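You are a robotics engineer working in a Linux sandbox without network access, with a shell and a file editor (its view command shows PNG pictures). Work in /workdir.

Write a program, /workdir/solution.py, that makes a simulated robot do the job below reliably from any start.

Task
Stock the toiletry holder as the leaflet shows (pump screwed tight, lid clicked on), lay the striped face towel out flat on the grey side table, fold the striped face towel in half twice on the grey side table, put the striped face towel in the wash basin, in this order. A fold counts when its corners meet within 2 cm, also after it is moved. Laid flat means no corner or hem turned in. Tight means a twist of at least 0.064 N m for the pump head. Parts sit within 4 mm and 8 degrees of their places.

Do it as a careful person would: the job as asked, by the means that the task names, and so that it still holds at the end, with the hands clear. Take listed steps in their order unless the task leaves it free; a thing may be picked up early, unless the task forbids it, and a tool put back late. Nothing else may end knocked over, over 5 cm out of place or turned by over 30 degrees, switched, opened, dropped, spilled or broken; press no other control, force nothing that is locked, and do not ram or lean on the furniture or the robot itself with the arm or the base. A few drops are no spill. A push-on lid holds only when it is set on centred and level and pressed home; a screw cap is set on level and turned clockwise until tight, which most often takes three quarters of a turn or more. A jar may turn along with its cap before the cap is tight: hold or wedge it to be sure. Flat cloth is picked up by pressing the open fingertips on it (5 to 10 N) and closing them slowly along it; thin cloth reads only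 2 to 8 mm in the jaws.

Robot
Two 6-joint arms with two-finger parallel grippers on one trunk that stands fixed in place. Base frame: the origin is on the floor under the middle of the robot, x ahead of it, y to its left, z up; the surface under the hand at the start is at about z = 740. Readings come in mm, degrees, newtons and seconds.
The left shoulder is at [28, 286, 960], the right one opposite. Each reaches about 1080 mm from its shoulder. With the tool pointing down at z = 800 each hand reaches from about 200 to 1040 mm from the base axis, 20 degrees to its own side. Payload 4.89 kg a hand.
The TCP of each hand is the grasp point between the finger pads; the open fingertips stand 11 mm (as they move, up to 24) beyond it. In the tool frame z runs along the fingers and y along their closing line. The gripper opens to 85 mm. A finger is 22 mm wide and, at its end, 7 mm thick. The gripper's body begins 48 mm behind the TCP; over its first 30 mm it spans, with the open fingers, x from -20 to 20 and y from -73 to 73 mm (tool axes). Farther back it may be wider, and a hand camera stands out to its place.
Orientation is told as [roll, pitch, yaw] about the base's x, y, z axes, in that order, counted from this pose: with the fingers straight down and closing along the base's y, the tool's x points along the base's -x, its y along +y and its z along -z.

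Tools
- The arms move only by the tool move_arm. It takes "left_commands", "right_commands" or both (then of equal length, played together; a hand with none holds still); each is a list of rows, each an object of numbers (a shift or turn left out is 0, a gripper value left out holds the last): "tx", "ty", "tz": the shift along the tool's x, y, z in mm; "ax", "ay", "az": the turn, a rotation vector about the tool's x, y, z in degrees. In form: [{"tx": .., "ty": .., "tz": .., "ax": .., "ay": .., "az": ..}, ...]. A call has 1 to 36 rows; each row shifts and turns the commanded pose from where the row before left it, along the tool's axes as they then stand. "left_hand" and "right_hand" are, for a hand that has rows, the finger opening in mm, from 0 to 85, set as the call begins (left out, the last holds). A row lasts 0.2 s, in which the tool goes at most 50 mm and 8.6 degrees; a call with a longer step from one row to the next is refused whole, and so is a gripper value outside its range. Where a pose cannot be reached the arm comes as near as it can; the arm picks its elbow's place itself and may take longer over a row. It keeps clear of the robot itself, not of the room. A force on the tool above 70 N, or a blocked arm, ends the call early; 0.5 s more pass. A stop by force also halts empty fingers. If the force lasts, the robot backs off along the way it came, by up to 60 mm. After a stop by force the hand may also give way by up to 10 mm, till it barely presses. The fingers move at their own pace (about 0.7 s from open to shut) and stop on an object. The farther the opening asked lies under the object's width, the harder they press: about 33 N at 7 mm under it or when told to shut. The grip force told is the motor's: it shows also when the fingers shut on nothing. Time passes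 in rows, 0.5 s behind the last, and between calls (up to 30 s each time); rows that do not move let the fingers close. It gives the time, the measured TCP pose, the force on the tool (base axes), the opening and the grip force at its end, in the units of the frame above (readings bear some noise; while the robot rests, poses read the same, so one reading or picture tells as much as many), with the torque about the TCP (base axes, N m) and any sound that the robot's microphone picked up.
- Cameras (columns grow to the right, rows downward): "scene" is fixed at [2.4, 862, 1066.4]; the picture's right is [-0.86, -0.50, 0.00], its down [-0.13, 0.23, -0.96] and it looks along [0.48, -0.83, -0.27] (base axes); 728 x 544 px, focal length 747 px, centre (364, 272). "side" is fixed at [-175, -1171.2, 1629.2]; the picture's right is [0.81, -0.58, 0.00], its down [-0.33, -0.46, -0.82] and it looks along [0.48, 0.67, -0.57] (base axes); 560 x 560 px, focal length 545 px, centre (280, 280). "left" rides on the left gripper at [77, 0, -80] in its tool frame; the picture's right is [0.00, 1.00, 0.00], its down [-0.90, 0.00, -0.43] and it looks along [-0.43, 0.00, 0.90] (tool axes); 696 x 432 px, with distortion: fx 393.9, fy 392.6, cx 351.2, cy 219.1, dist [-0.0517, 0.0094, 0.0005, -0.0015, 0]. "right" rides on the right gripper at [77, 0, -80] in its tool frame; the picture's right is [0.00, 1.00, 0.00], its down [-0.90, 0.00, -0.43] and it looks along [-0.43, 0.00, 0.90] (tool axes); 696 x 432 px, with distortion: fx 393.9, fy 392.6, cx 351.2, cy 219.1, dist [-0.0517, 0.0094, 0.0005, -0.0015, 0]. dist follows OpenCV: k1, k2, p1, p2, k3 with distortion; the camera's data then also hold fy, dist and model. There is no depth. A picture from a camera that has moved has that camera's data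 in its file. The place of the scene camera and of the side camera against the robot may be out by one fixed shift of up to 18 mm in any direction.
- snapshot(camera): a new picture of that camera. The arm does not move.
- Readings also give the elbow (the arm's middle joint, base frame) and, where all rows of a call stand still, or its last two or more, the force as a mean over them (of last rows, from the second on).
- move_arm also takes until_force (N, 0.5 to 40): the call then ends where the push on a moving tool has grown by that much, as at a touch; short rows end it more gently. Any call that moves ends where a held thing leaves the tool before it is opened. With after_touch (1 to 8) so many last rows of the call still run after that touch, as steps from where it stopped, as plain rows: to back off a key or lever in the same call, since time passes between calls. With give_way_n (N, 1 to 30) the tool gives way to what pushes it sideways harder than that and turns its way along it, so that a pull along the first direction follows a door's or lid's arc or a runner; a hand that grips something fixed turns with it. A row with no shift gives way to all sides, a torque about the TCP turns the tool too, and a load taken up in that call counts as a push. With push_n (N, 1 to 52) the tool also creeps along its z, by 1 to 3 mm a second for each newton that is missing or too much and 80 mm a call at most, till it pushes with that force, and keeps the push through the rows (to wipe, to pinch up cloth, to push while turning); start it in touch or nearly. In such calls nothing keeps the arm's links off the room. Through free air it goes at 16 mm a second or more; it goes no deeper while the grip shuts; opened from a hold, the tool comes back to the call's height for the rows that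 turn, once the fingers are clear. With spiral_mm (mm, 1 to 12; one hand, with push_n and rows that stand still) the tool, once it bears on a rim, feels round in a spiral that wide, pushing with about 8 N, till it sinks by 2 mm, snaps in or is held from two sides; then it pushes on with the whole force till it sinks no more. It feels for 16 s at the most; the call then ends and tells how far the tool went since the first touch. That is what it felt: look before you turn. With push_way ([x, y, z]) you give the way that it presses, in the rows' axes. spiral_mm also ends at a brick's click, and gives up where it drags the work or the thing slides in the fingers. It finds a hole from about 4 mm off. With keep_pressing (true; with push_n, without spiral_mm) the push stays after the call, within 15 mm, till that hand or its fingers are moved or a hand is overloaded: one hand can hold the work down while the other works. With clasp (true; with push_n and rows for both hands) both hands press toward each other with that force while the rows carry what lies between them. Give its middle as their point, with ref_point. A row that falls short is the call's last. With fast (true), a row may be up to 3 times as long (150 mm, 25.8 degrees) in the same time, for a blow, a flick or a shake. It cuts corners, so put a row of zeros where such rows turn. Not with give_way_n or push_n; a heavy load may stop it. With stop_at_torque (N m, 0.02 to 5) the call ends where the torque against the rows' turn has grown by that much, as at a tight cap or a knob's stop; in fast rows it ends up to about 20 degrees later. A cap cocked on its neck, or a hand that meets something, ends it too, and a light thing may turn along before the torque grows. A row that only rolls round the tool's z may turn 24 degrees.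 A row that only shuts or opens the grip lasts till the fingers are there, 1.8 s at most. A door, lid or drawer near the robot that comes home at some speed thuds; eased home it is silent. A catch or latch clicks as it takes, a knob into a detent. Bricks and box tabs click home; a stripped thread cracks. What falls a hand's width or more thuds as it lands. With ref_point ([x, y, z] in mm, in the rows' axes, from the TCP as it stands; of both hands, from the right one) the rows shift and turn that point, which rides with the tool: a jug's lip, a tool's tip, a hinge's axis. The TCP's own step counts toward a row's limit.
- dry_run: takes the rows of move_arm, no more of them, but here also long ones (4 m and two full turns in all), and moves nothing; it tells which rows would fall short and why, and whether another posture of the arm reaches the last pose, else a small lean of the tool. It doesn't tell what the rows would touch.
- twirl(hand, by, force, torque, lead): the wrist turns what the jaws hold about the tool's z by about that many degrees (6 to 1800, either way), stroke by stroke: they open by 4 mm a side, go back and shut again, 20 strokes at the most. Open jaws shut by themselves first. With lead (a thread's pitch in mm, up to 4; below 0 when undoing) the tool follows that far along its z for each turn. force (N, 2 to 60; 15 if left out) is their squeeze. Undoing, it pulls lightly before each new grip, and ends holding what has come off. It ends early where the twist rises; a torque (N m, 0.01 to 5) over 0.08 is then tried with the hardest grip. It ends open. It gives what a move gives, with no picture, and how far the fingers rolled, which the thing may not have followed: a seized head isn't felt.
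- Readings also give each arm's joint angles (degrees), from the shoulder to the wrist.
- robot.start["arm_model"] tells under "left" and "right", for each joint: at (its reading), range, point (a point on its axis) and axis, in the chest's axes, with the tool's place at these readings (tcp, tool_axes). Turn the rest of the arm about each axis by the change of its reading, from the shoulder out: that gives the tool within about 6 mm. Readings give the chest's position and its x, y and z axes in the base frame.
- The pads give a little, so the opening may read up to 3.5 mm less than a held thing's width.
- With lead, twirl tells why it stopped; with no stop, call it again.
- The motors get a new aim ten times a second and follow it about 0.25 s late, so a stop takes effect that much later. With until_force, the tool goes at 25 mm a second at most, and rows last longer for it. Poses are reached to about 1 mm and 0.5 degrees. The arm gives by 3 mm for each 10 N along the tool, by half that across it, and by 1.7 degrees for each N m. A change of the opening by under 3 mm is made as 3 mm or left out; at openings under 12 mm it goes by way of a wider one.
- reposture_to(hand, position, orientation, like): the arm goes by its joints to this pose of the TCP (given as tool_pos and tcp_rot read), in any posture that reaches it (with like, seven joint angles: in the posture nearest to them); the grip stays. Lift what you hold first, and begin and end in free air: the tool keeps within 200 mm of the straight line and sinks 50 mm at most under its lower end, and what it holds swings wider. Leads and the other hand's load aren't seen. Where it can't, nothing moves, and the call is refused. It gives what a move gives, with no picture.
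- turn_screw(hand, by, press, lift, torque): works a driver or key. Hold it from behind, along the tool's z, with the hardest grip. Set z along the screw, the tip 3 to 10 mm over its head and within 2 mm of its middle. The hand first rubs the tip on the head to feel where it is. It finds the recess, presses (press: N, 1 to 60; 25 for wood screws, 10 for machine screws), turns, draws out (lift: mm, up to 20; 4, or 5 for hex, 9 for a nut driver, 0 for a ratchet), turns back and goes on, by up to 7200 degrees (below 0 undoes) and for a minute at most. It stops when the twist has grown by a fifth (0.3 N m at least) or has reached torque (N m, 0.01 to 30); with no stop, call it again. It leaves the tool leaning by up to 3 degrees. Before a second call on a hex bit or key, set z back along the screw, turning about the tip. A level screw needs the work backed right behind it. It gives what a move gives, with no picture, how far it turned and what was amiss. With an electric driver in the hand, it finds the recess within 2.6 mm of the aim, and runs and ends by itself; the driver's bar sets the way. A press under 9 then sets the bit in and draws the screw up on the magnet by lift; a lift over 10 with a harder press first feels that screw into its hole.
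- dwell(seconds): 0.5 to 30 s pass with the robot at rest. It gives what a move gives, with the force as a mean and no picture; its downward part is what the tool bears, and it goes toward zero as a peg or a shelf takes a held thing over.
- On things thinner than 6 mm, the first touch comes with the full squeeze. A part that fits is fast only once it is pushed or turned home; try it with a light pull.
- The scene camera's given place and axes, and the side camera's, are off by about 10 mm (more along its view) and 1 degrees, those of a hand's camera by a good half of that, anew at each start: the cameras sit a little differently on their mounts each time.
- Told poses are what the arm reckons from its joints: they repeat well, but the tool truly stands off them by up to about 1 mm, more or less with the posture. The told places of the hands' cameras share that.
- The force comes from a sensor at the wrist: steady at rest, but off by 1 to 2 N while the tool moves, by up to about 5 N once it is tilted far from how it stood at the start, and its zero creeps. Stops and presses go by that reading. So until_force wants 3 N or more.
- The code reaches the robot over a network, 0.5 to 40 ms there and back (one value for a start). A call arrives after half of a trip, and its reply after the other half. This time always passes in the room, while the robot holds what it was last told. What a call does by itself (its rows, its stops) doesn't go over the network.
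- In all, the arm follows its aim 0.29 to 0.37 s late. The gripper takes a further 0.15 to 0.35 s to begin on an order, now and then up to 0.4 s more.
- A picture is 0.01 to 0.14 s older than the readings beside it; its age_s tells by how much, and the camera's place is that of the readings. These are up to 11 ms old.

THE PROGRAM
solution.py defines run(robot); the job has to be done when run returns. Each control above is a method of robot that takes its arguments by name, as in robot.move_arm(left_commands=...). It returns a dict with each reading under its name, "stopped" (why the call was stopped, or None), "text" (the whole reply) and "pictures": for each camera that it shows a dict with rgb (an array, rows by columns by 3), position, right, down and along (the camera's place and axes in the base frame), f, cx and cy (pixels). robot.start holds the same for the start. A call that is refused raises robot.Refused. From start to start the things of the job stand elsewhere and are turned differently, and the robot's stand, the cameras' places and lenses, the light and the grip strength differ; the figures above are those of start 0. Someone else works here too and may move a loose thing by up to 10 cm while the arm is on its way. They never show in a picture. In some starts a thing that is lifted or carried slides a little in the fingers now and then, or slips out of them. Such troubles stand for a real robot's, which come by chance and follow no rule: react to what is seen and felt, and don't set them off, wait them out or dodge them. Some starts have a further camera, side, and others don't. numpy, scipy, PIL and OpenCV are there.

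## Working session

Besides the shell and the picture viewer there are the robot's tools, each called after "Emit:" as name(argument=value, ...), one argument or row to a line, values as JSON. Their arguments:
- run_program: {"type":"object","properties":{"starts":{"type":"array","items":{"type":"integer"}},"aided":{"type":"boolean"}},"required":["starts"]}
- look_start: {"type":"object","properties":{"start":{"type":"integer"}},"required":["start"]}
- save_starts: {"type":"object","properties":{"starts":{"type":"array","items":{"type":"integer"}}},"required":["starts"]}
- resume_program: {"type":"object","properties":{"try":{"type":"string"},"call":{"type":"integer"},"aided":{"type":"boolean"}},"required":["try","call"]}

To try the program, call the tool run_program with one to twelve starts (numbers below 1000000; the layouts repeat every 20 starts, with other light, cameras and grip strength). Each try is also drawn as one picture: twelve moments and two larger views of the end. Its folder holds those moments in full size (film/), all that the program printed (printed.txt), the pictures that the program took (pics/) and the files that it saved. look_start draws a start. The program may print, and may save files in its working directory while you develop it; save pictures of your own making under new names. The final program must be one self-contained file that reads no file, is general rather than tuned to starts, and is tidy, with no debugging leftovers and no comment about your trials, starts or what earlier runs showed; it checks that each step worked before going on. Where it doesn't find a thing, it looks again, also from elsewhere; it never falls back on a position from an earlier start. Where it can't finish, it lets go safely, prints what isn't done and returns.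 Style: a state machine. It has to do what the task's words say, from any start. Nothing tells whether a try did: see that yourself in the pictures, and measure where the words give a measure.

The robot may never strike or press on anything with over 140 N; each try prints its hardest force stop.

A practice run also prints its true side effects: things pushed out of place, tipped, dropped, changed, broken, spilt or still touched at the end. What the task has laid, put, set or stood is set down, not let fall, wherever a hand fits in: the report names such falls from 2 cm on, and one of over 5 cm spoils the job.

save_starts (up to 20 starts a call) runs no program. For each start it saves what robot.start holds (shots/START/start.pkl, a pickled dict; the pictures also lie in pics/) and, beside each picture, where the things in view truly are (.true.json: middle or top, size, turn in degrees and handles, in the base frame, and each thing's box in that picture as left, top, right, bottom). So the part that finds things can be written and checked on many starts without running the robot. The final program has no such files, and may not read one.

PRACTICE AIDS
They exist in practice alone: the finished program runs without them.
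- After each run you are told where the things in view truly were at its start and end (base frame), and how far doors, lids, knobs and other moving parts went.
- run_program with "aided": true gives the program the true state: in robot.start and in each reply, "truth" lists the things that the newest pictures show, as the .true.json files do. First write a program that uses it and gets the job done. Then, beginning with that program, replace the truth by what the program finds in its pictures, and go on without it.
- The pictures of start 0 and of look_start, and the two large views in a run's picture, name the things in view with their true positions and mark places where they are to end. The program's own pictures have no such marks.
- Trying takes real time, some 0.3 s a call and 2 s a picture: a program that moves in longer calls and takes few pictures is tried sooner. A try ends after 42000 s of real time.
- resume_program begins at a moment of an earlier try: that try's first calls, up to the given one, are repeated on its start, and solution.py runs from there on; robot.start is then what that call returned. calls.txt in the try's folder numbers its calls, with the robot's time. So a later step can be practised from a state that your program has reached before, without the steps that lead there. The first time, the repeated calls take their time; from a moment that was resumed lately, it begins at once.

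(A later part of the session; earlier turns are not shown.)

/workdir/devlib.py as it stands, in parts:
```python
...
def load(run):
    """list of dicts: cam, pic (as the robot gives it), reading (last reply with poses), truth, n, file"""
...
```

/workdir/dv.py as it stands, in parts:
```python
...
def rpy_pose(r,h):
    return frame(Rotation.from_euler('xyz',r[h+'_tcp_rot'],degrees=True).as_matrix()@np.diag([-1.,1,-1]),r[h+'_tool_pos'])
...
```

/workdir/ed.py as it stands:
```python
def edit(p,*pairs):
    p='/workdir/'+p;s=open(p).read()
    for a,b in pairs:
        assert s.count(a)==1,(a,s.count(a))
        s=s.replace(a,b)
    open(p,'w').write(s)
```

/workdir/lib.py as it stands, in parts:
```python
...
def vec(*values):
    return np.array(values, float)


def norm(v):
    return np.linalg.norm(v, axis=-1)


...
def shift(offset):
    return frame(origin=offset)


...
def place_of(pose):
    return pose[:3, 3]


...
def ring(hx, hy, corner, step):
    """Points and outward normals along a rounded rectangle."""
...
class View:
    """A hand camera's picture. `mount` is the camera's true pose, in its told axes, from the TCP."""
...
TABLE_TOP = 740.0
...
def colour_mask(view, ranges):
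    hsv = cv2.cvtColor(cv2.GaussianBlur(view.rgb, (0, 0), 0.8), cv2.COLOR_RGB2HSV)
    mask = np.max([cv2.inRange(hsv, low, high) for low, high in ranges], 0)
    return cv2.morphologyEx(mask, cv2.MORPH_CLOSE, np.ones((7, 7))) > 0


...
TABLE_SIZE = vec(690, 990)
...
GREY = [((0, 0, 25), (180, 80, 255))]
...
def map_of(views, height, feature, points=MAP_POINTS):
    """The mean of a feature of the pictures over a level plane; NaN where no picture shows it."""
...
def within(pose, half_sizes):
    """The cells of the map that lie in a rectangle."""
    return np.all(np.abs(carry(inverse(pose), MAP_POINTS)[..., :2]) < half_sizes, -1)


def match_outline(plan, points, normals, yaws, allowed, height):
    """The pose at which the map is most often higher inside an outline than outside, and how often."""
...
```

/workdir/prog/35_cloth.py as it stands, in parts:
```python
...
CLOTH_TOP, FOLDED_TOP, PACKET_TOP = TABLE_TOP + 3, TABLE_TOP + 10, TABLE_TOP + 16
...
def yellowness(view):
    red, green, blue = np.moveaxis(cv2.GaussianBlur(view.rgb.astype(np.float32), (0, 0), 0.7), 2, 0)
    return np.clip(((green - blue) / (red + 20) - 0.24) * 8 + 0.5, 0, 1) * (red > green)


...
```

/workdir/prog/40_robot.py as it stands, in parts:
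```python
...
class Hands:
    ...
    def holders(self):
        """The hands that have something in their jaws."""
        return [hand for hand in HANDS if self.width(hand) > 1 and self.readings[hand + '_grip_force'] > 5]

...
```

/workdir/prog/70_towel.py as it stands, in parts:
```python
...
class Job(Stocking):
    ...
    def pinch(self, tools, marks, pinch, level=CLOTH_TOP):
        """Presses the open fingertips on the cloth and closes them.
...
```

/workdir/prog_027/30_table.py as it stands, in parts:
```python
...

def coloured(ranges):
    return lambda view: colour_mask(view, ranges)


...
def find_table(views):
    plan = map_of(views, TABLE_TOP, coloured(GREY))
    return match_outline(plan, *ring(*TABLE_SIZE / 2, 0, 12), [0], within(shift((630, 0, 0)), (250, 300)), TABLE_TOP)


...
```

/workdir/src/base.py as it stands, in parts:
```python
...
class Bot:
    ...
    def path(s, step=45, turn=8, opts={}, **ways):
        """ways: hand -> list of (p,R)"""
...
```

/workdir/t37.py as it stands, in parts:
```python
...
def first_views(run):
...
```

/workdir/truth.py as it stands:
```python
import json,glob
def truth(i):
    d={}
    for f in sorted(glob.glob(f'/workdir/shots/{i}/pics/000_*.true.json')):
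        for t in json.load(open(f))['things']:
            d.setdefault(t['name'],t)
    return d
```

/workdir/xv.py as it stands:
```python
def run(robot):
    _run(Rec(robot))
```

```bash
cd /workdir && sed -n 1,260p prog/70_towel.py
```

```text
# ---------------------------------------------------------------------------------------------
# The states that deal with the towel
# ---------------------------------------------------------------------------------------------

SIDES = {'left': 1, 'right': -1}
TOWEL_STEPS = ('laid out flat', 'folded once', 'folded twice', 'put in the basin')
MOST_LAYS = 36

# A pinch: the opening of the fingers, how far inside the hem their middle is, how far they lean, how
# hard they press, and the least that the jaws read with all layers in them.
Pinch = collections.namedtuple('Pinch', 'opening inset tilt force least')
CORNER_PINCH, ATHWART_PINCH = Pinch(40, 10, 9, 7, 1), Pinch(40, 14, 0, 7, 1)
STACK_PINCH, MIDDLE_PINCH = Pinch(62, 22, 12, 10, 7.5), Pinch(50, 0, 0, 10, 1)

# A fold: its pinch, the height of its arc, the fingers' height and lean where they let go, how far
# beyond them the hem then lands, and the level of the cloth.
Fold = collections.namedtuple('Fold', 'pinch rise height tilt flop level')
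LONG_FOLD = Fold(Pinch(44, 14, 0, 7, 1), 95, 16, 0, 36, CLOTH_TOP)
SHORT_FOLD = Fold(Pinch(50, 16, 6, 7, 5.5), 145, 28, 20, 34, FOLDED_TOP)


def pinch_pose(point, inward, yaw, pinch):
    """The tool's pose with the outer fingertip on the table beside the hem, and the inner one over the cloth."""
    tip = point + pinch.inset * inward
    tip[2] = TABLE_TOP + (pinch.opening / 2 + 7) * math.sin(math.radians(pinch.tilt))
    return turn(-pinch.tilt * across(inward), tip) @ backed(tool_pose(tip, yaw), finger_reach(pinch.opening))


def tip_pose(point, height, yaw, opening=4.0, lean=np.zeros(3)):
    """The tool's pose with its fingertips at a height over a point of the table."""
    tip = vec(point[0], point[1], TABLE_TOP + height)
    return turn(across(lean), tip) @ backed(tool_pose(tip, yaw), finger_reach(opening))


def arc(start, end, yaw, fold):
    """The poses that carry a pinched hem over the cloth and down."""
    way = (end - start) * (1, 1, 0)
    return [tip_pose(start + part * way, lift * fold.rise + part * fold.height, yaw, lean=fold.tilt * part * unit(way))
            for part, lift in ((0.07, 0.37), (0.25, 0.82), (0.5, 0.93), (0.78, 0.42), (0.93, 0.13), (1, 0))]


def packet_way(place, outward):
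    """The poses that draw the folded towel, hanging by its corners, down on a place; the corners point `outward`."""
    way = ((-150, 300), (-150, 250), (-135, 220), (-95, 185), (5, 72), (55, 24), (100, 14))
    return [tip_pose(place + run * outward, height + place[2] - TABLE_TOP, heading(outward) - 90, 10) for run, height in way]


def hands_apart(left, right):
    return Bodies([(hand_shape(45), left)]).gaps(carry(right, hand_points(45))).min() >= 20


class Job(Stocking):
    """The whole job: after the stocking come the states for the towel."""

    def __init__(self, robot):
        super().__init__(robot)
        self.spot = self.basin_home = self.basin_away = self.towel = self.failed = None
        self.tried, self.bunched = [], []
        self.lays = self.stows = self.towel_steps = 0

    def move_both(self, ways, **options):
        stopped = self.hands.follow(ways, **options)
        if stopped:
            raise Setback(f'a hand was stopped: {stopped}')

    def towel_view(self, hand):
        return self.scene.without_leaflet(self.hands.snapshot(hand))

    def outline(self, views, height=CLOTH_TOP):
        middle = self.scene.table[:2, 3]
        return Outline(views, (middle - TABLE_SIZE / 2 + 8, middle + TABLE_SIZE / 2 - 8), height)

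    def look_down(self, centre, distance):
        """A picture from each hand that can get over its side of a place."""
        goals = {}
        for hand, side in SIDES.items():
            self.rise(hand, 900)
            poses = (viewpoint(centre + side * 130 * Y, distance, 0, pitch) for pitch in (20, 10, 0))
            goals[hand] = next((pose for pose in poses if self.hands.arms[hand].strain(pose) < 2), PARKED[hand])
        self.fly(**goals)
        return [self.towel_view(hand) for hand in HANDS if goals[hand] is not PARKED[hand]]

    def see_towel(self, centre, distance=430, level=CLOTH_TOP):
        """The towel's outline; if a part of it is not in sight, the hands look from other places too."""
        views = []
        for aside in (-20, -70, 60):
            views += self.look_down(centre + aside * X, distance)
            towel = self.outline(views, level)
            if towel.whole:
                break
            centre, distance = towel.middle if towel.area > 2000 else self.spot - 150 * Y, distance + 40
        if towel.area < 8000:
            raise Setback('the towel was not found')
        note('  towel', towel.whole, towel.area, towel.corners()[:, :2].round(1).tolist(), round(towel.unevenness(), 1), np.round(towel.size()))
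        return towel

    def see_basin(self):
        """The basin's pose; if it is not where it was, the right hand looks from other places too."""
        scene, views = self.scene, []
        self.rise()
        self.fly(left=PARKED['left'])
        self.rise('right')
        places = [(carry(scene.table, (x, y, 0)), stances) for x, y, stances in
                  ((-110, -220, ((-70, 10), (0, -10), (0, 35), (70, 10))), (-110, -330, [(0, 15)]), (60, -330, [(0, 15)]))]
        if 'basin' in scene.poses:
            places.insert(0, (place_of(scene.poses['basin']), [(0, 15), (-50, 10)]))
        for centre, stances in places:
            views += self.look_round(centre, 400, stances, 'right')
            if 'basin' not in scene.poses:
                if len(stances) > 1:
                    continue
                self.hands.calibrate('right', views)
            basin, share = find_basin(views, scene.table)
            note('  basin', basin is not None and (place_of(basin), heading(basin[:3, 0])), share)
            if share > 0.22:
                scene.poses['basin'] = basin
                return basin
        raise Setback('the basin was not found')

    def slide_basin(self, y):
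        """Pushes the basin by its right wall with two fingers, which also set it straight."""
        hands, basin = self.hands, self.scene.poses['basin']
        away = y < basin[1, 3]
        start = carry(basin, (0, -105 + (45 if away else -36), 0))
        end = vec(basin[0, 3], y - 105 + (14 if away else -11), 0)
        ways = [[tip_pose(start, 150, yaw, 85), tip_pose(start, 32, yaw, 85), tip_pose(end, 32, yaw, 85)] for yaw in (-90, 90)]
        over, down, pushed = min(ways, key=lambda way: sum(map(hands.arms['right'].strain, way)))
        self.fly(right=over)
        self.move(raised(down, 35), hand='right')
        if hands.go(down, hand='right', step=5, until_force=6):
            raise Setback('the fingers met the rim of the basin')
        stopped = hands.go(pushed, hand='right', step=10, until_force=20)
        note('  pushed', stopped, hands.force('right'))
        self.move(shift((6 if away else -6) * Y) @ hands.pose('right'), raised(hands.pose('right'), 120), hand='right')
        self.scene.poses['basin'] = shift((basin[0, 3], y, TABLE_TOP))

    def map_towel(self):
        """Chooses the place for the towel, between the board and the basin, and how far the basin must give way."""
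        scene, basin = self.scene, self.see_basin()
        near = scene.table[0, 3] - TABLE_SIZE[0] / 2
        x = near + np.clip(scene.poses['leaflet'][0, 3] - near - TOWEL_WIDTH - 68, 25, 105) + TOWEL_WIDTH / 2
        rims = np.vstack([carry(scene.board, ring(160, 120, 0, 10)[0]), carry(scene.poses['holder'], ring(110, 48, 0, 10)[0])])
        rims = np.vstack([rims, *(carry(scene.poses[name], SHAPES[name].shell(0, 50)) for name in SEATS if name in scene.poses)])
        left = rims[np.abs(rims[:, 0] - x) < TOWEL_WIDTH / 2 + 50, 1].min() - 30
        wanted = left - TOWEL_LENGTH - 80 - 105
        self.basin_home = basin[1, 3]
        self.basin_away = min(max(wanted, scene.table[1, 3] - TABLE_SIZE[1] / 2 + 45), self.basin_home)
        self.spot = vec(x, left - TOWEL_LENGTH / 2 + np.clip(self.basin_away - wanted - 12, -12, 24) / 2, TABLE_TOP)
        note('  room', self.spot, wanted - basin[1, 3], self.basin_away - basin[1, 3])
        return 'make_room'

    def make_room(self):
        """Pushes the basin aside until the towel can lie flat."""
        if self.see_basin()[1, 3] < self.basin_away + 10:
            return 'spread'
        self.slide_basin(self.basin_away)
        return 'make_room'

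    def return_basin(self):
        """Pushes the basin back until it is in its own place."""
        if self.see_basin()[1, 3] > self.basin_home - 25:
            return 'stow'
        self.slide_basin(self.basin_home)
        return 'return_basin'

    def clearance(self, hand, tool, opening):
        """How far a hand that pinches there stays from the things; negative if it cannot get there."""
        arm = self.hands.arms[hand]
        if max(arm.strain(raised(tool, height)) for height in (0, 130)) == math.inf or arm.solve(tool)[-1] < -110:
            return -1.0
        points = np.vstack([hand_points(width) for width in range(opening, 0, -14)])
        return Bodies(self.scene.things()).gaps(carry(tool, points)).min()

    def pinch(self, tools, marks, pinch, level=CLOTH_TOP):
        """Presses the open fingertips on the cloth and closes them.

        On the way down each hand checks that its mark, a tip of the outline, is still in its place.
        """
        hands = self.hands
        self.tried += marks.values()
        idle = {hand: PARKED[hand] for hand in HANDS if hand not in tools}
        self.fly(pinch.opening, **idle, **{hand: raised(tool, 130) for hand, tool in tools.items()})
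        for hand, mark in marks.items():
            towel = self.outline([self.towel_view(hand)], level)
            offset = min(((tip.place - mark) * (1, 1, 0) for tip in towel.tips()), key=norm, default=100 * X)
            note('  hover', hand, offset[:2].round(1), norm((towel.points - mark)[:, :2]).min().round())
            if norm(offset) < 22:
                tools[hand] = shift(offset) @ tools[hand]
            elif norm((towel.points - mark)[:, :2]).min() > 15 and self.tries_at(mark) < 2:
                raise Setback('the towel is not where it was')
        self.move_both({hand: [raised(tool, 45 if marks else 100)] for hand, tool in tools.items()})
        landing = dict(tools)
        while landing and hands.follow({hand: [raised(tool, 3)] for hand, tool in landing.items()}, step=5, until_force=4):
            del landing[max(landing, key=lambda hand: hands.force(hand)[2])]
        hands.send({hand: [STILL] * 3 for hand in tools}, push_n=pinch.force)
        note('  pressed', [(hands.force(hand)[2], (place_of(hands.pose(hand)) - place_of(tool)).round(1).tolist()) for hand, tool in tools.items()])
        hands.send({hand: [STILL] for hand in tools}, 0, push_n=pinch.force)
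        note('  pinched', [(hands.width(hand), (place_of(hands.pose(hand)) - place_of(tool)).round(1).tolist()) for hand, tool in tools.items()])
        if min(map(hands.width, tools)) < pinch.least:
            self.let_go(tools, pinch.opening - 10)
            raise Setback('the fingers did not catch the cloth')

    def let_go(self, names, opening):
        hands = self.hands
        note('  let go', [(hands.width(hand), place_of(hands.pose(hand)).tolist(), hands.force(hand).tolist()) for hand in names])
        hands.send({hand: [STILL] for hand in names}, opening)
        hands.follow({hand: [raised(hands.pose(hand), 70)] for hand in names}, step=14)

    def tries_at(self, point):
        return sum(int(norm((place - point)[:2]) < 20) for place in self.tried)

    def tip_pinch(self, hand, tip):
        """The kind of pinch for a tip of the outline and the tool's pose, or None if there is no room for it.

        The fingers close toward the tip; after two misses they close athwart.
        """
        side, tries = SIDES[hand], self.tries_at(tip.place) % 3
        pinch = CORNER_PINCH._replace(inset=CORNER_PINCH.inset + 3 * tries)
        ways = [(ATHWART_PINCH, 0, 90)] * (tries == 2) + [(pinch, twist, twist) for twist in (0, 15, -15, 30, -30, 45, -45)]
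        for half_turn, (pinch, twist, closing) in itertools.product((0, 180), ways):
            inward = carry(turn(twist * Z), tip.inward)
            point = tip.place + 17 * (tip.inward - (tip.inward @ inward) * inward)
            yaw = side * (heading(tip.inward) + closing + 90) % 180
            yaw -= math.copysign(half_turn, yaw - 60)
            tool = pinch_pose(point, inward, side * yaw, pinch)
            if abs(yaw - 60) < 121 and self.clearance(hand, tool, pinch.opening) > 4:
                return pinch, tool
        return None

    def choose_tips(self, towel):
        """The tips that are most likely the ends of a hem, best a long one, or else one tip; and how to pinch them."""
        tips = towel.tips()
        note('  tips', [(*tip.place[:2].round().tolist(), round(heading(tip.inward)), tip.plain) for tip in tips])
        doubt = 100 if self.lays or self.tried else 25

        def cost(choice):
            first, second = (list(choice.values())[end] for end in (0, -1))
            line = second.place - first.place
            excess = norm(line) - TOWEL_LENGTH
            facing = max(angle_between(first.inward, line), angle_between(second.inward, -line)) < 22
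            opposite = first.plain and second.plain and facing and excess > -90
            doubts = sum(doubt * (not tip.plain) + 20 * self.tries_at(tip.place) for tip in choice.values())
            return max(2 * excess - 20, -0.5 * excess, 0) + doubts + 120 * opposite + 0.015 * (first.place + second.place)[0]

        choices = [{hand: tip} for hand in HANDS for tip in tips if SIDES[hand] * (tip.place - self.spot)[1] > -60]
        if self.lays % 4 < 3 or towel.area > 0.7 * TOWEL_LENGTH * TOWEL_WIDTH:
            choices += [dict(zip(HANDS, pair)) for pair in itertools.permutations(tips, 2)
                        if norm(pair[0].place - pair[1].place) > 140 and angle_between(pair[0].place - pair[1].place, Y) < 90]
        for choice in sorted(choices, key=cost):
            pinches = {hand: self.tip_pinch(hand, tip) for hand, tip in choice.items()}
            if all(pinches.values()) and (len(pinches) == 1 or hands_apart(*(tool for _, tool in pinches.values()))):
                return choice, pinches
        return {}, {}

    def spread(self):
        """Looks whether the towel lies flat; if not, takes it up by its corners."""
        self.towel = towel = self.see_towel(self.spot)
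        self.towel_steps = int(towel.whole and towel.unevenness() < 10 + np.clip(self.lays - 3, 0, 3))
```

```bash
cd /workdir && sed -n 260,505p prog/70_towel.py
```

```text
        self.towel_steps = int(towel.whole and towel.unevenness() < 10 + np.clip(self.lays - 3, 0, 3))
        if self.towel_steps:
            return 'fold_long'
        if self.lays >= MOST_LAYS:
            return 'stuck'
        tips, pinches = self.choose_tips(towel)
        if not tips or self.in_basin(towel.middle):
            return 'fetch'
        self.bunched = [hand for hand, (pinch, _) in pinches.items() if pinch is ATHWART_PINCH]
        tools = {hand: tool for hand, (_, tool) in pinches.items()}
        note('  chosen', {hand: (*tip.place[:2].round().tolist(), round(heading(tools[hand][:3, 1]) - 90)) for hand, tip in tips.items()}, self.bunched)
        self.pinch(tools, {hand: tip.place for hand, tip in tips.items()}, CORNER_PINCH)
        self.tried = []
        self.lays += 1
        return 'lay' if len(tools) == 2 else 'trail'

    def lay(self):
        """Lifts the towel by two corners, draws it taut and lays it down toward the robot."""
        hands = self.hands

        def pair_at(x, half, height):
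            return {hand: tip_pose(self.spot + (x + 80 * (hand in self.bunched and x < 0), side * half, 0), height, 60 * side,
                                   lean=min(310 - height, 0) / 3.5 * X) for hand, side in SIDES.items()}

        def span():
            return place_of(hands.pose('left')) - place_of(hands.pose('right'))

        far, near, widest = TOWEL_WIDTH / 2, -TOWEL_WIDTH / 2, TOWEL_LENGTH / 2
        half = np.clip(norm(span()) / 2 - 12, 110, widest)
        starts, goals = {hand: raised(hands.pose(hand), 100) for hand in HANDS}, pair_at(far + 45, half, 285)
        middle = np.mean([place_of(pose) for pose in (*starts.values(), *goals.values())], 0)
        halfway = {hand: frame((start @ turn(turn_between(start, goals[hand]) / 2))[:3, :3],
                               middle + SIDES[hand] * half * unit(unit(span()) + Y)) for hand, start in starts.items()}
        if hands.follow({hand: [starts[hand], halfway[hand], goals[hand]] for hand in HANDS}, step=35):
            return 'trail'
        for _ in range(3):
            slack = hands.force('right')[1] - hands.force('left')[1] < 2.5 and norm(span()) < 2 * widest
            if slack and len(hands.holders()) == 2:
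                hands.follow({hand: [pose] for hand, pose in pair_at(far + 45, widest + 3, 285).items()}, step=3, until_force=3)
                note('  stretched', round(norm(span())), hands.force('left'), hands.force('right'))
        note('  taut', round(norm(span())), hands.force('left'), hands.force('right'), hands.width('left'), hands.width('right'))
        if len(hands.holders()) < 2:
            return 'trail'
        turning = max(near + 50, 400 - self.spot[0])
        way = [(far + 45, 285), (far + 15, 265), (far - 30, 210), (turning + 40, 210), (turning, 310), (far + 45, 300),
               (far + 45, 285), (far + 15, 270), (far - 30, 240)]
        if norm(span()) < 320:  # by a short hem it is too long for the room, and gets a pleat
            way = [(x, height + TOWEL_LENGTH - TOWEL_WIDTH) for x, height in way] + [(far - 110, 295), (far - 40, 225)]
        way = [pair_at(x, norm(span()) / 2 - 3, height) for x, height in way + [(near + 60, 50), (near + 25, 19), (near + 5, 7)]]
        if hands.follow({hand: [poses[hand] for poses in way] for hand in HANDS}, step=30) and hands.pose()[2, 3] > 820:
            return 'trail'
        self.smooth_corners(way[-1])
        return 'spread'

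    def smooth_corners(self, tools):
        """Lets the corners go, strokes them outward with the inner fingers and pats them down."""
        hands = self.hands
        hands.send({hand: [STILL] for hand in HANDS}, 24)
        hands.follow({hand: [raised(tools[hand], -0.5) @ shift(24 * side * Y)] for hand, side in SIDES.items()}, step=9)
        hands.send({hand: [STILL] * 3 for hand in HANDS}, push_n=5)
        self.let_go(HANDS, 24)

    def trail(self):
        """Lets the towel hang from one hand, and draws it out on the table so that its corners show."""
        hands = self.hands
        for hand in hands.holders()[:1]:
            side, other = SIDES[hand], HANDS[hand == 'left']
            hands.grip(60, other)
            self.rise(other, 1050)
            self.fly(**{other: PARKED[other]})
            start, end = self.spot + (70, -side * 130, 0), self.spot + (-100, side * 195, 0)
            way = [(0, 460, 35), (0.1, 410, 30)] * int(hands.pose(hand)[2, 3] < 820) + [(0.9, 45, 0), (1, 7, 0)]
            way = [tip_pose(start + part * (end - start), height, 60 * side, lean=lean * unit(end - start))
                   for part, height, lean in way]
            note('  trail', [round(hands.arms[hand].strain(pose), 1) for pose in way])
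            self.rise(hand, 860)
            self.move(*(pose for pose in way if hands.arms[hand].strain(pose) < math.inf), hand=hand, step=35)
            self.let_go([hand], 24)
        return 'spread'

    def in_basin(self, points, margin=0.0):
        return bool(np.all(np.abs(carry(inverse(self.scene.poses['basin']), points)[..., :2]) < vec(160, 105) + margin))

    def fetch(self):
        """Takes the towel by its middle, from wherever no corner can be pinched, and brings it to its place."""
        self.lays += 1
        hand = 'left' if self.towel.middle[1] > self.spot[1] + 100 else 'right'
        tools = [pinch_pose(self.towel.core, X, yaw, MIDDLE_PINCH) for yaw in (90, -90, 45, -45, 0)]
        tool = max(tools, key=lambda tool: min(self.clearance(hand, raised(tool, 8), MIDDLE_PINCH.opening), 3.5))
        self.pinch({hand: tool}, {}, MIDDLE_PINCH)
        self.rise(hand, 1080)
        self.lay_packet(packet_way(self.spot + (-55, 60, 0), Y), hand)
        return 'make_room'

    def fold_over(self, ends, fold):
        """Carries each hand's point of the hem over to its mate.

        `ends` gives for each hand: its point and the mate, the corners next to them, and the hand's yaw.
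        """
        hands, pinch = self.hands, fold.pinch
        ways = {hand: unit(end - start) for hand, (start, end, *_) in ends.items()}
        tools = {hand: pinch_pose(start, ways[hand], yaw, pinch) for hand, (start, *_, yaw) in ends.items()}
        note('  clear', [round(self.clearance(hand, tool, pinch.opening)) for hand, tool in tools.items()])
        self.pinch(tools, {hand: end[2] for hand, end in ends.items()}, pinch, fold.level)
        starts = {hand: place_of(hands.pose(hand)) for hand in ends}
        goals = {hand: end - (fold.flop + 0.38 * pinch.opening) * ways[hand] for hand, (_, end, *_) in ends.items()}
        self.move_both({hand: arc(starts[hand], goals[hand], ends[hand][-1], fold)[:4] for hand in ends}, step=30)
        for hand, (_, end, _, mate, _) in ends.items():
            points = self.outline([self.towel_view(hand)], fold.level).points - mate
            ahead, aside = points @ ways[hand], points @ unit(end - mate - (end - mate) @ ways[hand] * ways[hand])
            hem = ahead[(np.abs(ahead) < 45) & (aside > 18) & (aside < 60)]
            note('  mate', hand, mate[:2], len(hem), len(hem) and (np.median(hem) * ways[hand])[:2])
            if len(hem) > 20:
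                goals[hand] = end + (np.median(hem) - (end - mate) @ ways[hand] - fold.flop) * ways[hand]
        self.move_both({hand: arc(starts[hand], goals[hand], ends[hand][-1], fold)[4:] for hand in ends}, step=15)
        self.let_go(ends, pinch.opening - 20)

    def fold_long(self):
        """Lays the far hem on the near one, a little to the left, as the second fold draws the inner layer back."""
        near_left, near_right, far_right, far_left = self.towel.corners()
        hem = unit(far_left + near_left - far_right - near_right)
        middle = (near_left + near_right) / 2 + 10 * hem
        half = norm(far_left - far_right) / 2 - 16
        ends = {}
        for hand, far, near in (('left', far_left, near_left), ('right', far_right, near_right)):
            side = SIDES[hand]
            start, end = far - 16 * side * hem, middle + side * half * unit(near_left - near_right)
            ends[hand] = start, end, far, near, heading(hem) - 90 + 90 * side
        self.fold_over(ends, LONG_FOLD)
        return 'fold_short'

    def fold_short(self):
        """Checks the first fold, and lays the right end on the left one."""
        towel = self.see_towel(self.spot - 68 * X, 350, FOLDED_TOP)
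        if not towel.measures(FOLDED_SIZE, 13):
            return 'make_room'
        self.towel_steps = 2
        near_left, near_right, far_right, far_left = towel.corners()
        start, end = near_right + 64 * unit(far_right - near_right), near_left + 66 * unit(far_left - near_left)
        yaw = heading(near_left - near_right) - 90
        poses = [pinch_pose(start, unit(end - start), yaw, SHORT_FOLD.pinch), *arc(start, end, yaw, SHORT_FOLD)]
        hand = min(HANDS, key=lambda hand: max(map(self.hands.arms[hand].strain, poses)) + (hand == 'left'))
        self.fold_over({hand: (start, end, near_right, near_left, yaw)}, SHORT_FOLD)
        return 'return_basin'

    def take_packet(self, towel):
        """Pinches the four corners of the folded towel, so that they stay together, and peels it off the table.

        Says whether the lowest corner came along. After each miss, the pinch is deeper.
        """
        near_left, near_right, _, _ = towel.corners()
        deeper = 3 * min(self.stows, 3)
        pinch = STACK_PINCH._replace(inset=STACK_PINCH.inset + deeper, opening=STACK_PINCH.opening + 2 * deeper)
        self.stows += 1
        for angle in (42, 49, 56, 63):
            inward = carry(turn(angle * Z), unit(near_right - near_left))
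            yaw = heading(inward) + 90
            tool = pinch_pose(near_left - 3 * across(inward), inward, yaw, pinch)
            note('  clear', angle, round(self.clearance('right', tool, pinch.opening)))
            if self.clearance('right', tool, pinch.opening) > 4:
                break
        self.pinch({'right': tool}, {'right': near_left}, pinch, PACKET_TOP)
        report(self, 'pinched')
        start = place_of(self.hands.pose('right'))
        way = [tip_pose(start + run * inward, height, yaw) for run, height in ((10, 63), (40, 110), (63, 165), (100, 240), (100, 300))]
        self.move(*way[:2], hand='right', step=30, rest=1)
        bared = near_left + np.arange(0, 22)[:, None, None] * inward + np.arange(-6, 7)[:, None] * across(inward)
        left_behind = map_of([self.towel_view('right')], CLOTH_TOP - PACKET_TOP, yellowness, bared.astype(np.float32))
        note('  bared', np.isnan(left_behind).mean(), np.nansum(left_behind) / left_behind.size)
        if np.nansum(left_behind) > 0.3 * left_behind.size:
            return False
        self.move(*way[2:], hand='right', step=30)
        report(self, 'hanging')
        return True

    def lay_packet(self, way, hand='right'):
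        self.move(*self.hands.arms[hand].sweep(self.hands.pose(hand), way[0], 4), hand=hand, step=30, rest=3)
        self.move(*way[1:], hand=hand, step=22)
        note('  let go', self.hands.width(hand), place_of(self.hands.pose(hand)), self.hands.force(hand))
        report(self, 'down')
        self.hands.grip(40, hand)
        self.move(raised(way[-1], 120), hand=hand, step=12)

    def stow(self):
        """Checks the second fold, and lays the folded towel lengthwise in the basin."""
        towel = self.see_towel(self.spot + (-68, 100, 0), 350, PACKET_TOP)
        if self.in_basin(towel.middle):
            return 'finish'
        if not towel.measures(PACKET_SIZE, (13, 20)):
            return 'make_room'
        self.towel_steps = 3
        if not self.take_packet(towel):
            self.put_down()
            return 'make_room'
        basin = self.scene.poses['basin']
        ways = [packet_way(carry(basin, (0, 0, 4)), carry(turn(angle * Z), basin[:3, 0])) for angle in (34, 214)]
        self.lay_packet(min(ways, key=lambda way: max(map(self.hands.arms['right'].strain, way))))
        return 'finish'

    def finish(self):
        """Checks that the towel lies in the basin, still folded."""
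        views = []
        for distance, aside in ((380, -20), (430, -60), (430, 40)):
            centre = place_of(self.scene.poses['basin']) + aside * X
            views += map(self.scene.without_leaflet, self.look_round(centre, distance, [(0, 20)], 'right'))
            self.towel = towel = self.outline(views, PACKET_TOP + 4)
            note('  final', towel.whole, np.round(towel.size()), towel.area, np.abs(carry(inverse(self.scene.poses['basin']), towel.points)[:, :2]).max(0))
            if towel.measures(PACKET_SIZE, (16, 23)) and self.in_basin(towel.points, 10):
                self.towel_steps = 4
                return 'done'
        self.towel_steps = 0
        return 'fetch' if towel.area > 8000 else 'make_room'

    def put_down(self):
        """Lowers whatever the hands hold until it rests, and lets it go."""
        hands, holders = self.hands, self.hands.holders()
        if holders:
            height = min(hands.pose(hand)[2, 3] for hand in holders) - TABLE_TOP - 35
            hands.follow({hand: [raised(hands.pose(hand), -max(height, 0))] for hand in holders}, step=5, until_force=4)
            self.let_go(holders, max(map(hands.width, holders)) + 22)

    def recover(self):
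        """After a setback: frees the hands, and goes on with a state that begins with a look."""
        if hasattr(Stocking, self.failed):
            return self.put_back()
        self.put_down()
        return 'make_room' if self.failed in ('lay', 'trail', 'fetch', 'fold_long') else self.failed

    def restore_basin(self):
        if self.basin_home is not None:
            self.return_basin()

    def park(self):
        for hand in HANDS:
            self.rise(hand)
        self.fly(**PARKED)

    def undone(self):
        scene = self.scene
        return ([f'the {name} is not in its place' for name in SEATS if name not in scene.seated] +
                [f'the {name} is not fastened' for name in SEATS if SEATS[name].travel and name not in scene.fastened] +
                [f'the towel is not {step}' for step in TOWEL_STEPS[self.towel_steps:]])
```

```bash
cd /workdir && export OMP_NUM_THREADS=1 OPENBLAS_NUM_THREADS=1 && cp -r prog prog_before_033 && cat > t46.py <<'E'
from t37 import *
import sys
def cool(view):
    red,_,blue=np.moveaxis(view.rgb+10.0,2,0)
    return np.log(blue/red)
feats=[lambda v:0.5*colour_mask(v,GREY)+3*cool(v), lambda v:colour_mask(v,GREY)+3*cool(v), lambda v:colour_mask(v,GREY)+1.5*cool(v)]
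runs=sorted(os.path.basename(r) for r in glob.glob('runs/027_*')+glob.glob('runs/030_*')+glob.glob('runs/015_*'))[int(sys.argv[1])::2]
for run in runs:
    try: A=first_views(run)
    except Exception as e: print(run,'x',e);continue
    t=truth(int(run.split('start')[1])%20)['grey side table']['top'];out=[]
    for V in ([View(*a[:3]) for a in A[:4]],[View(*a) for a in A]):
      for feat in feats:
        plan=map_of(V,TABLE_TOP,feat)
        al=within(shift((630, 0, 0)), (250, 300))
        p,s=match_outline(plan,*ring(*TABLE_SIZE/2,0,12),[0],al,TABLE_TOP)
        p2,s2=match_outline(plan,*ring(*TABLE_SIZE/2,0,12),[0],al&~within(shift(t),(15,15)),TABLE_TOP)
        e=(place_of(p)-t)[:2]
        out.append(f'({e[0]:3.0f},{e[1]:3.0f}) {s-s2:.2f}')
    print(run[4:],' | '.join(out),flush=True)
E
python t46.py 0 > v/t46a.txt 2>&1 & python t46.py 1 > v/t46b.txt 2>&1; wait; cat v/t46a.txt v/t46b.txt; cat t44.py t45.py
```

```text
start21 (  2,  8) 0.05 | (  2,  8) 0.07 | (  2,  8) 0.08 | ( -2,  5) 0.10 | ( -2,  5) 0.12 | ( -2,  5) 0.14
start23 (-22, -2) 0.00 | (-22,  0) 0.00 | (-22,  0) 0.00 | ( -2,  2) 0.13 | ( -2,  2) 0.13 | ( -2,  2) 0.13
start27 (-20, 12) 0.00 | (-20, 12) 0.00 | (-20, 12) 0.00 | ( -2,  8) 0.11 | ( -2,  8) 0.12 | ( -2,  8) 0.11
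start29 (  2,  5) 0.11 | (  2,  5) 0.11 | (  2,  5) 0.10 | ( -2,  5) 0.12 | ( -2,  5) 0.13 | ( -2,  5) 0.12
start32 (-10,  8) 0.10 | (-10,  8) 0.10 | ( -8,  8) 0.09 | ( -5,  5) 0.10 | ( -5,  5) 0.10 | ( -2,  5) 0.11
start36 ( -8,  2) 0.09 | ( -8,  2) 0.08 | ( -8,  2) 0.09 | ( -5,  5) 0.09 | ( -5,  5) 0.07 | ( -2,  5) 0.08
start40 (-12,  5) 0.03 | (-12,  5) 0.04 | (-12,  8) 0.04 | ( -5,  5) 0.11 | ( -5,  5) 0.13 | ( -5,  5) 0.13
start43 ( -2,  2) 0.01 | ( -2,  2) 0.01 | ( -2,  2) 0.05 | ( -2,  2) 0.12 | ( -2,  2) 0.12 | ( -2,  2) 0.12
start46 ( -8,  2) 0.15 | ( -8,  2) 0.15 | ( -8,  2) 0.15 | ( -2,  2) 0.16 | ( -2,  2) 0.17 | ( -2,  2) 0.15
start51 ( -8,  2) 0.14 | ( -8,  2) 0.14 | ( -8,  2) 0.13 | ( -2,  2) 0.15 | ( -2,  2) 0.15 | ( -2,  2) 0.14
start54 (  2, 10) 0.05 | (  2, 10) 0.05 | (  2, 10) 0.05 | ( -2,  5) 0.16 | ( -2,  5) 0.16 | ( -2,  5) 0.15
start58 (-15, 10) 0.00 | (-15, 10) 0.00 | (-15, 10) 0.00 | ( -2,  5) 0.13 | ( -2,  5) 0.13 | ( -2,  5) 0.14
start61 ( 10, 12) 0.00 | ( 10, 15) 0.00 | ( 12, 15) 0.00 | ( -2,  5) 0.16 | ( -2,  5) 0.16 | ( -2,  5) 0.18
start63 (-10, 12) 0.04 | (-10, 12) 0.04 | (-10, 12) 0.03 | ( -2,  5) 0.08 | ( -2,  5) 0.09 | ( -2,  5) 0.09
start67 ( -5,  2) 0.06 | ( -2,  2) 0.07 | ( -2,  2) 0.06 | ( -2,  5) 0.14 | ( -2,  5) 0.14 | ( -2,  5) 0.14
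start69 (-12,  8) 0.01 | (-12,  8) 0.01 | (-12,  8) 0.01 | ( -5,  2) 0.17 | ( -5,  2) 0.15 | ( -5,  2) 0.15
start73 (  0,  0) 0.10 | (  0,  0) 0.10 | (  0,  0) 0.09 | ( -2,  8) 0.13 | ( -2,  8) 0.13 | ( -2,  8) 0.12
start76 (  0, 10) 0.06 | (  0, 10) 0.06 | (  0,  8) 0.07 | ( -2,  5) 0.15 | ( -2,  5) 0.15 | ( -2,  5) 0.15
start22 ( -5,  5) 0.15 | ( -5,  5) 0.15 | ( -5,  5) 0.15 | ( -2,  2) 0.15 | ( -2,  2) 0.15 | ( -2,  2) 0.15
start25 (-10,  0) 0.11 | (-10,  0) 0.11 | (-10,  0) 0.12 | ( -5,  5) 0.15 | ( -5,  5) 0.16 | ( -5,  5) 0.16
start28 (  0,  5) 0.14 | (  0,  5) 0.15 | (  0,  5) 0.15 | ( -2,  5) 0.15 | ( -2,  5) 0.15 | ( -2,  5) 0.16
start31 ( -8,  8) 0.05 | ( -8,  8) 0.06 | (-10, 10) 0.06 | ( -5,  5) 0.11 | ( -5,  5) 0.11 | ( -5,  5) 0.11
start35 (-12, 10) 0.00 | (-12, 10) 0.00 | (-15, 10) 0.00 | ( -5,  5) 0.11 | ( -5,  5) 0.12 | ( -5,  5) 0.12
start37 (-15,  5) 0.00 | (-15,  5) 0.00 | (-15,  5) 0.00 | ( -2,  5) 0.13 | ( -2,  5) 0.13 | ( -2,  5) 0.12
start41 ( -8,  0) 0.00 | ( -8, -2) 0.02 | ( -8, -2) 0.04 | ( -2,  2) 0.10 | ( -2,  2) 0.11 | ( -2,  2) 0.11
start44 (  0, 10) 0.06 | (  0, 10) 0.06 | (  0, 10) 0.04 | ( -2,  5) 0.14 | ( -2,  5) 0.14 | ( -2,  5) 0.14
start50 ( -8, -5) 0.14 | ( -8, -5) 0.14 | ( -8, -5) 0.14 | ( -2,  2) 0.21 | ( -2,  2) 0.20 | ( -2,  2) 0.19
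start53 (  8, -2) 0.13 | (  8, -2) 0.14 | (  8, -2) 0.12 | ( -2,  2) 0.18 | ( -2,  2) 0.18 | ( -2,  2) 0.17
start55 (  0, 10) 0.01 | (  0, 10) 0.01 | (  0,  8) 0.03 | ( -2,  5) 0.11 | ( -2,  5) 0.11 | ( -2,  5) 0.10
start59 ( -8, 10) 0.06 | ( -8, 10) 0.06 | ( -8, 10) 0.06 | ( -5,  2) 0.21 | ( -5,  2) 0.21 | ( -2,  2) 0.21
start62 (-10, 12) 0.03 | (-10, 12) 0.03 | (-10, 10) 0.04 | ( -2,  5) 0.18 | ( -2,  5) 0.18 | ( -2,  5) 0.18
start65 (  5, 10) 0.01 | (  5, 10) 0.01 | (  5, 12) 0.01 | ( -2,  5) 0.18 | ( -2,  5) 0.17 | (  0,  5) 0.16
start68 (-10, -5) 0.08 | (-10, -5) 0.08 | ( -8, -5) 0.08 | ( -2,  2) 0.09 | ( -2,  2) 0.10 | (  0,  2) 0.11
start72 (-15, -8) 0.00 | (-15, -8) 0.00 | (-15, -8) 0.00 | ( -2,  5) 0.12 | ( -2,  5) 0.12 | ( -2,  5) 0.11
start74 (-10, 10) 0.03 | (-10, 10) 0.03 | (-10, 12) 0.03 | ( -5,  5) 0.10 | ( -5,  5) 0.09 | ( -5,  5) 0.06
start77 (-10,  5) 0.05 | (-10,  5) 0.05 | (-10,  5) 0.08 | ( -2,  5) 0.16 | ( -2,  5) 0.16 | ( -2,  5) 0.15
from t37 import *
rows=[]
for run in sorted(glob.glob('runs/030_*')+glob.glob('runs/027_*')+glob.glob('runs/015_*')):
    run=run[5:];A=first_views(run);V=[View(*a) for a in A]
    T=truth(int(run.split('start')[1])%20);t=np.array(T['grey side table']['top'])
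    m=within(shift(t+(-130,0,0)),(190,190))
    c=[np.nanmedian(map_of(V,TABLE_TOP,lambda v:v.rgb[...,k])[m]) for k in range(3)]
    N=open(f'runs/{run}/notes.txt').read().split('== take')[0]
    import re
    rows.append((round(np.log(c[2]/c[0]),2),round(np.log(c[1]/np.sqrt(c[0]*c[2])),2),int(c[1]),run,' '.join(re.findall(r'find (\w+ [\d.]+)',N)),re.findall(r'mapped.*',N)))
for r in sorted(rows): print(*r)
from t37 import *
rows=[]
for run in sorted(glob.glob('runs/030_*')+glob.glob('runs/027_*')):
    run=run[5:];A=first_views(run);V=[View(*a) for a in A]
    T=truth(int(run.split('start')[1])%20);t=np.array(T['grey side table']['top'])
    cool=lambda v:np.log((v.rgb[...,2]+10.)/(v.rgb[...,0]+10.))
    plan=map_of(V,TABLE_TOP,cool)
    cast=np.nanmedian(plan[within(shift((560,0,0)),(170,350))])
    def col(name,dz):
        p=np.array(T[name]['centre'],float)+(0,0,dz);P=[]
        for v in V[3:]:
            u=v.project(p).round().astype(int)
            if View.read(v.clear,v.project(p)): P.append(v.rgb[u[1]-3:u[1]+4,u[0]-3:u[0]+4].reshape(-1,3))
        return np.median(np.vstack(P),0).astype(int).tolist()
    rc=None
    D=[d for d in devlib.load(run) if d['cam']=='right'][:4]
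    if D:
        W=[View(d['pic'],rpy_pose(d['reading'],'right'),d['reading']['right_grip_width']) for d in D]
        rc=round(float(np.nanmedian(map_of(W,TABLE_TOP,cool)[within(shift((560,0,0)),(170,350))])),2)
        b=np.nanmedian(np.dstack([map_of(W,TABLE_TOP,lambda v:v.rgb[...,k]) for k in range(3)])[within(shift(T['wash basin']['centre']),(100,60))],0)
        rc=(rc,b.astype(int).tolist(),cv2.cvtColor(b.astype(np.uint8)[None,None],cv2.COLOR_RGB2HSV)[0,0].tolist())
    rows.append((round(float(cast),2),run,'dish',col('soap dish',3),'soap',col('guest soap',11),'beaker',col('sipping beaker',0),'bottle',col('body wash bottle',0),rc))
for r in sorted(rows): print(*r)
```

```bash
cd /workdir && export OMP_NUM_THREADS=1 OPENBLAS_NUM_THREADS=1 && python - <<'E'
from ed import edit
edit('prog/30_table.py',
("""def coloured(ranges):""","""def coolness(view):
    red, _, blue = np.moveaxis(view.rgb + 10.0, 2, 0)
    return np.log(blue / red)


def coloured(ranges):"""),
("""    plan = map_of(views, TABLE_TOP, coloured(GREY))
""","""    plan = map_of(views, TABLE_TOP, coloured(GREY)) + 3 * map_of(views, TABLE_TOP, coolness)
"""))
edit('prog/40_robot.py',("self.readings[hand + '_grip_force'] > 5]","self.readings[hand + '_grip_force'] > 1]"))
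edit('prog/70_towel.py',
("95, 16, 0, 36, CLOTH_TOP","95, 16, 0, 33.5, CLOTH_TOP"),
("145, 28, 20, 34, FOLDED_TOP","145, 28, 20, 38, FOLDED_TOP"),
("TABLE_SIZE[1] / 2 + 45)","TABLE_SIZE[1] / 2 + 35)"),
("        if min(map(hands.width, tools)) < pinch.least:","        if min(map(hands.width, tools)) < pinch.least or not set(tools) <= set(hands.holders()):"))
edit('prog/35_cloth.py',("(red > green)","(red > 0.9 * green)"))
E
./build.sh dev_tail.py x.py xv.py
cat > t47.py <<'E'
from t37 import *
rows=[]
def tint(V):
    m=within(shift((560,0,0)),(170,350))
    L=np.log(np.stack([map_of(V,TABLE_TOP,lambda v:v.rgb[...,k]+10.0)[m] for k in range(3)],-1))
    L=L[~np.isnan(L[:,0])];L-=L.mean(1,keepdims=True)
    med=np.median(L,0);c=med
    for r in (0.2,0.15,0.1,0.1): c=np.median(L[norm(L-c)<r],0) if (norm(L-c)<r).sum()>50 else c
    return med,c,(norm(L-c)<0.1).mean()
for run in sorted(glob.glob('runs/030_*')+glob.glob('runs/027_*')):
    run=run[5:];A=first_views(run);V=[View(*a) for a in A]
    T=truth(int(run.split('start')[1])%20)
    med,c,s=tint(V)
    out=f'{run[4:]} L {med.round(2)} {c.round(2)} {s:.2f}'
    D=[d for d in devlib.load(run) if d['cam']=='right'][:5]
    if D:
        W=[View(d['pic'],rpy_pose(d['reading'],'right'),d['reading']['right_grip_width']) for d in D]
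        med,c,s=tint(W)
        b=np.nanmedian(np.dstack([map_of(W,TABLE_TOP,lambda v:v.rgb[...,k]) for k in range(3)])[within(shift(T['wash basin']['centre']),(100,60))],0)
        hsv=lambda b:cv2.cvtColor(np.clip(b,0,255).astype(np.uint8)[None,None],cv2.COLOR_RGB2HSV)[0,0].tolist()
        out+=f' R {med.round(2)} {c.round(2)} {s:.2f} basin {b.astype(int)} {hsv(b)} -> {hsv(b*np.exp(vec(.06,0,-.06)-c))}'
    print(out,flush=True)
E
python t47.py
```

```text
start40 L [ 0.02  0.01 -0.03] [ 0.04  0.01 -0.05] 0.46 R [ 0.02  0.02 -0.04] [ 0.01  0.02 -0.03] 0.60 basin [189 140 136] [2, 72, 189] -> [3, 85, 198]
start41 L [ 0.07  0.01 -0.08] [ 0.08  0.01 -0.08] 0.56 R [ 0.06  0.01 -0.08] [ 0.05  0.01 -0.07] 0.64 basin [251 200 184] [7, 68, 251] -> [6, 69, 253]
start43 L [ 0.03 -0.01 -0.02] [ 0.03 -0.01 -0.02] 0.50
start44 L [ 0.1   0.02 -0.11] [ 0.1   0.01 -0.11] 0.58 R [ 0.09  0.01 -0.11] [ 0.08  0.01 -0.09] 0.63 basin [185 142 136] [4, 68, 185] -> [0, 58, 181]
start46 L [ 0.11  0.02 -0.13] [ 0.1   0.02 -0.13] 0.40 R [ 0.1   0.03 -0.12] [ 0.08  0.03 -0.11] 0.48 basin [167 112 105] [3, 95, 167] -> [179, 87, 164]
start50 L [ 0.07  0.   -0.07] [ 0.06  0.   -0.06] 0.38 R [ 0.13  0.01 -0.11] [ 0.09  0.01 -0.1 ] 0.47 basin [190 139 137] [1, 71, 190] -> [177, 66, 185]
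start51 L [ 0.1   0.02 -0.12] [ 0.1   0.02 -0.12] 0.37 R [ 0.13  0.03 -0.16] [ 0.11  0.03 -0.14] 0.44 basin [207 147 135] [5, 89, 207] -> [178, 69, 196]
start53 L [ 0.04  0.01 -0.05] [ 0.04  0.01 -0.05] 0.63
start54 L [ 0.07 -0.   -0.07] [ 0.07  0.   -0.07] 0.46
start55 L [ 0.06  0.   -0.06] [ 0.07  0.   -0.07] 0.48 R [ 0.09  0.   -0.1 ] [ 0.09  0.   -0.09] 0.64 basin [212 156 148] [4, 77, 212] -> [2, 67, 206]
start58 L [ 0.12  0.02 -0.14] [ 0.12  0.01 -0.14] 0.64 R [ 0.11  0.02 -0.13] [ 0.09  0.02 -0.12] 0.62 basin [243 189 168] [8, 79, 243] -> [4, 62, 235]
start59 L [ 0.08  0.04 -0.11] [ 0.07  0.04 -0.11] 0.60 R [ 0.15  0.04 -0.14] [ 0.07  0.04 -0.11] 0.50 basin [217 165 144] [9, 86, 217] -> [4, 75, 214]
start61 L [ 0.12  0.01 -0.13] [ 0.13  0.01 -0.14] 0.47 R [ 0.08  0.02 -0.1 ] [ 0.08  0.02 -0.09] 0.62 basin [244 180 166] [5, 82, 244] -> [2, 72, 240]
start62 L [ 0.1   0.04 -0.14] [ 0.1   0.04 -0.14] 0.47 R [ 0.09  0.04 -0.12] [ 0.08  0.03 -0.11] 0.57 basin [201 150 134] [7, 85, 201] -> [2, 72, 197]
start63 L [-0.01  0.01 -0.  ] [-0.    0.01 -0.01] 0.55 R [ 0.02  0.   -0.03] [ 0.01  0.   -0.02] 0.63 basin [213 170 171] [179, 51, 213] -> [3, 67, 223]
start65 L [ 0.08  0.   -0.09] [ 0.08  0.   -0.08] 0.40 R [ 0.07  0.   -0.07] [ 0.05  0.   -0.05] 0.48 basin [197 142 139] [2, 75, 197] -> [2, 79, 199]
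start67 L [ 0.02 -0.02  0.  ] [ 0.02 -0.02  0.  ] 0.70 R [ 0.03 -0.02 -0.01] [ 0.02 -0.02 -0.  ] 0.65 basin [211 157 159] [179, 65, 211] -> [4, 81, 220]
start68 L [ 0.11  0.02 -0.12] [ 0.1   0.01 -0.12] 0.62 R [ 0.11  0.01 -0.12] [ 0.09  0.01 -0.1 ] 0.60 basin [221 176 163] [7, 67, 221] -> [2, 51, 214]
start69 L [ 0.06 -0.01 -0.04] [ 0.05 -0.01 -0.04] 0.58 R [ 0.05 -0.01 -0.03] [ 0.01 -0.01  0.  ] 0.51 basin [182 134 137] [178, 67, 182] -> [4, 84, 191]
start72 L [ 0.03  0.02 -0.05] [ 0.02  0.02 -0.04] 0.47 R [ 0.18  0.   -0.18] [ 0.15  0.   -0.16] 0.51 basin [223 150 136] [5, 99, 223] -> [179, 68, 203]
start73 L [ 0.09  0.01 -0.09] [ 0.1   0.01 -0.11] 0.40 R [ 0.14  0.01 -0.15] [ 0.13  0.01 -0.14] 0.47 basin [247 195 194] [1, 55, 247] -> [165, 40, 229]
start74 L [-0.1   0.03  0.08] [-0.11  0.03  0.09] 0.44 R [ 0.04  0.01 -0.05] [ 0.02  0.01 -0.03] 0.49 basin [179 127 126] [1, 76, 179] -> [1, 86, 186]
start76 L [ 0.09  0.01 -0.1 ] [ 0.09  0.01 -0.1 ] 0.45 R [ 0.12  0.01 -0.13] [ 0.1   0.01 -0.11] 0.49 basin [198 139 126] [5, 93, 198] -> [3, 79, 191]
start77 L [ 0.07  0.02 -0.09] [ 0.07  0.02 -0.09] 0.48 R [ 0.1   0.03 -0.13] [ 0.08  0.03 -0.11] 0.56 basin [208 150 140] [4, 83, 208] -> [179, 73, 204]
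```

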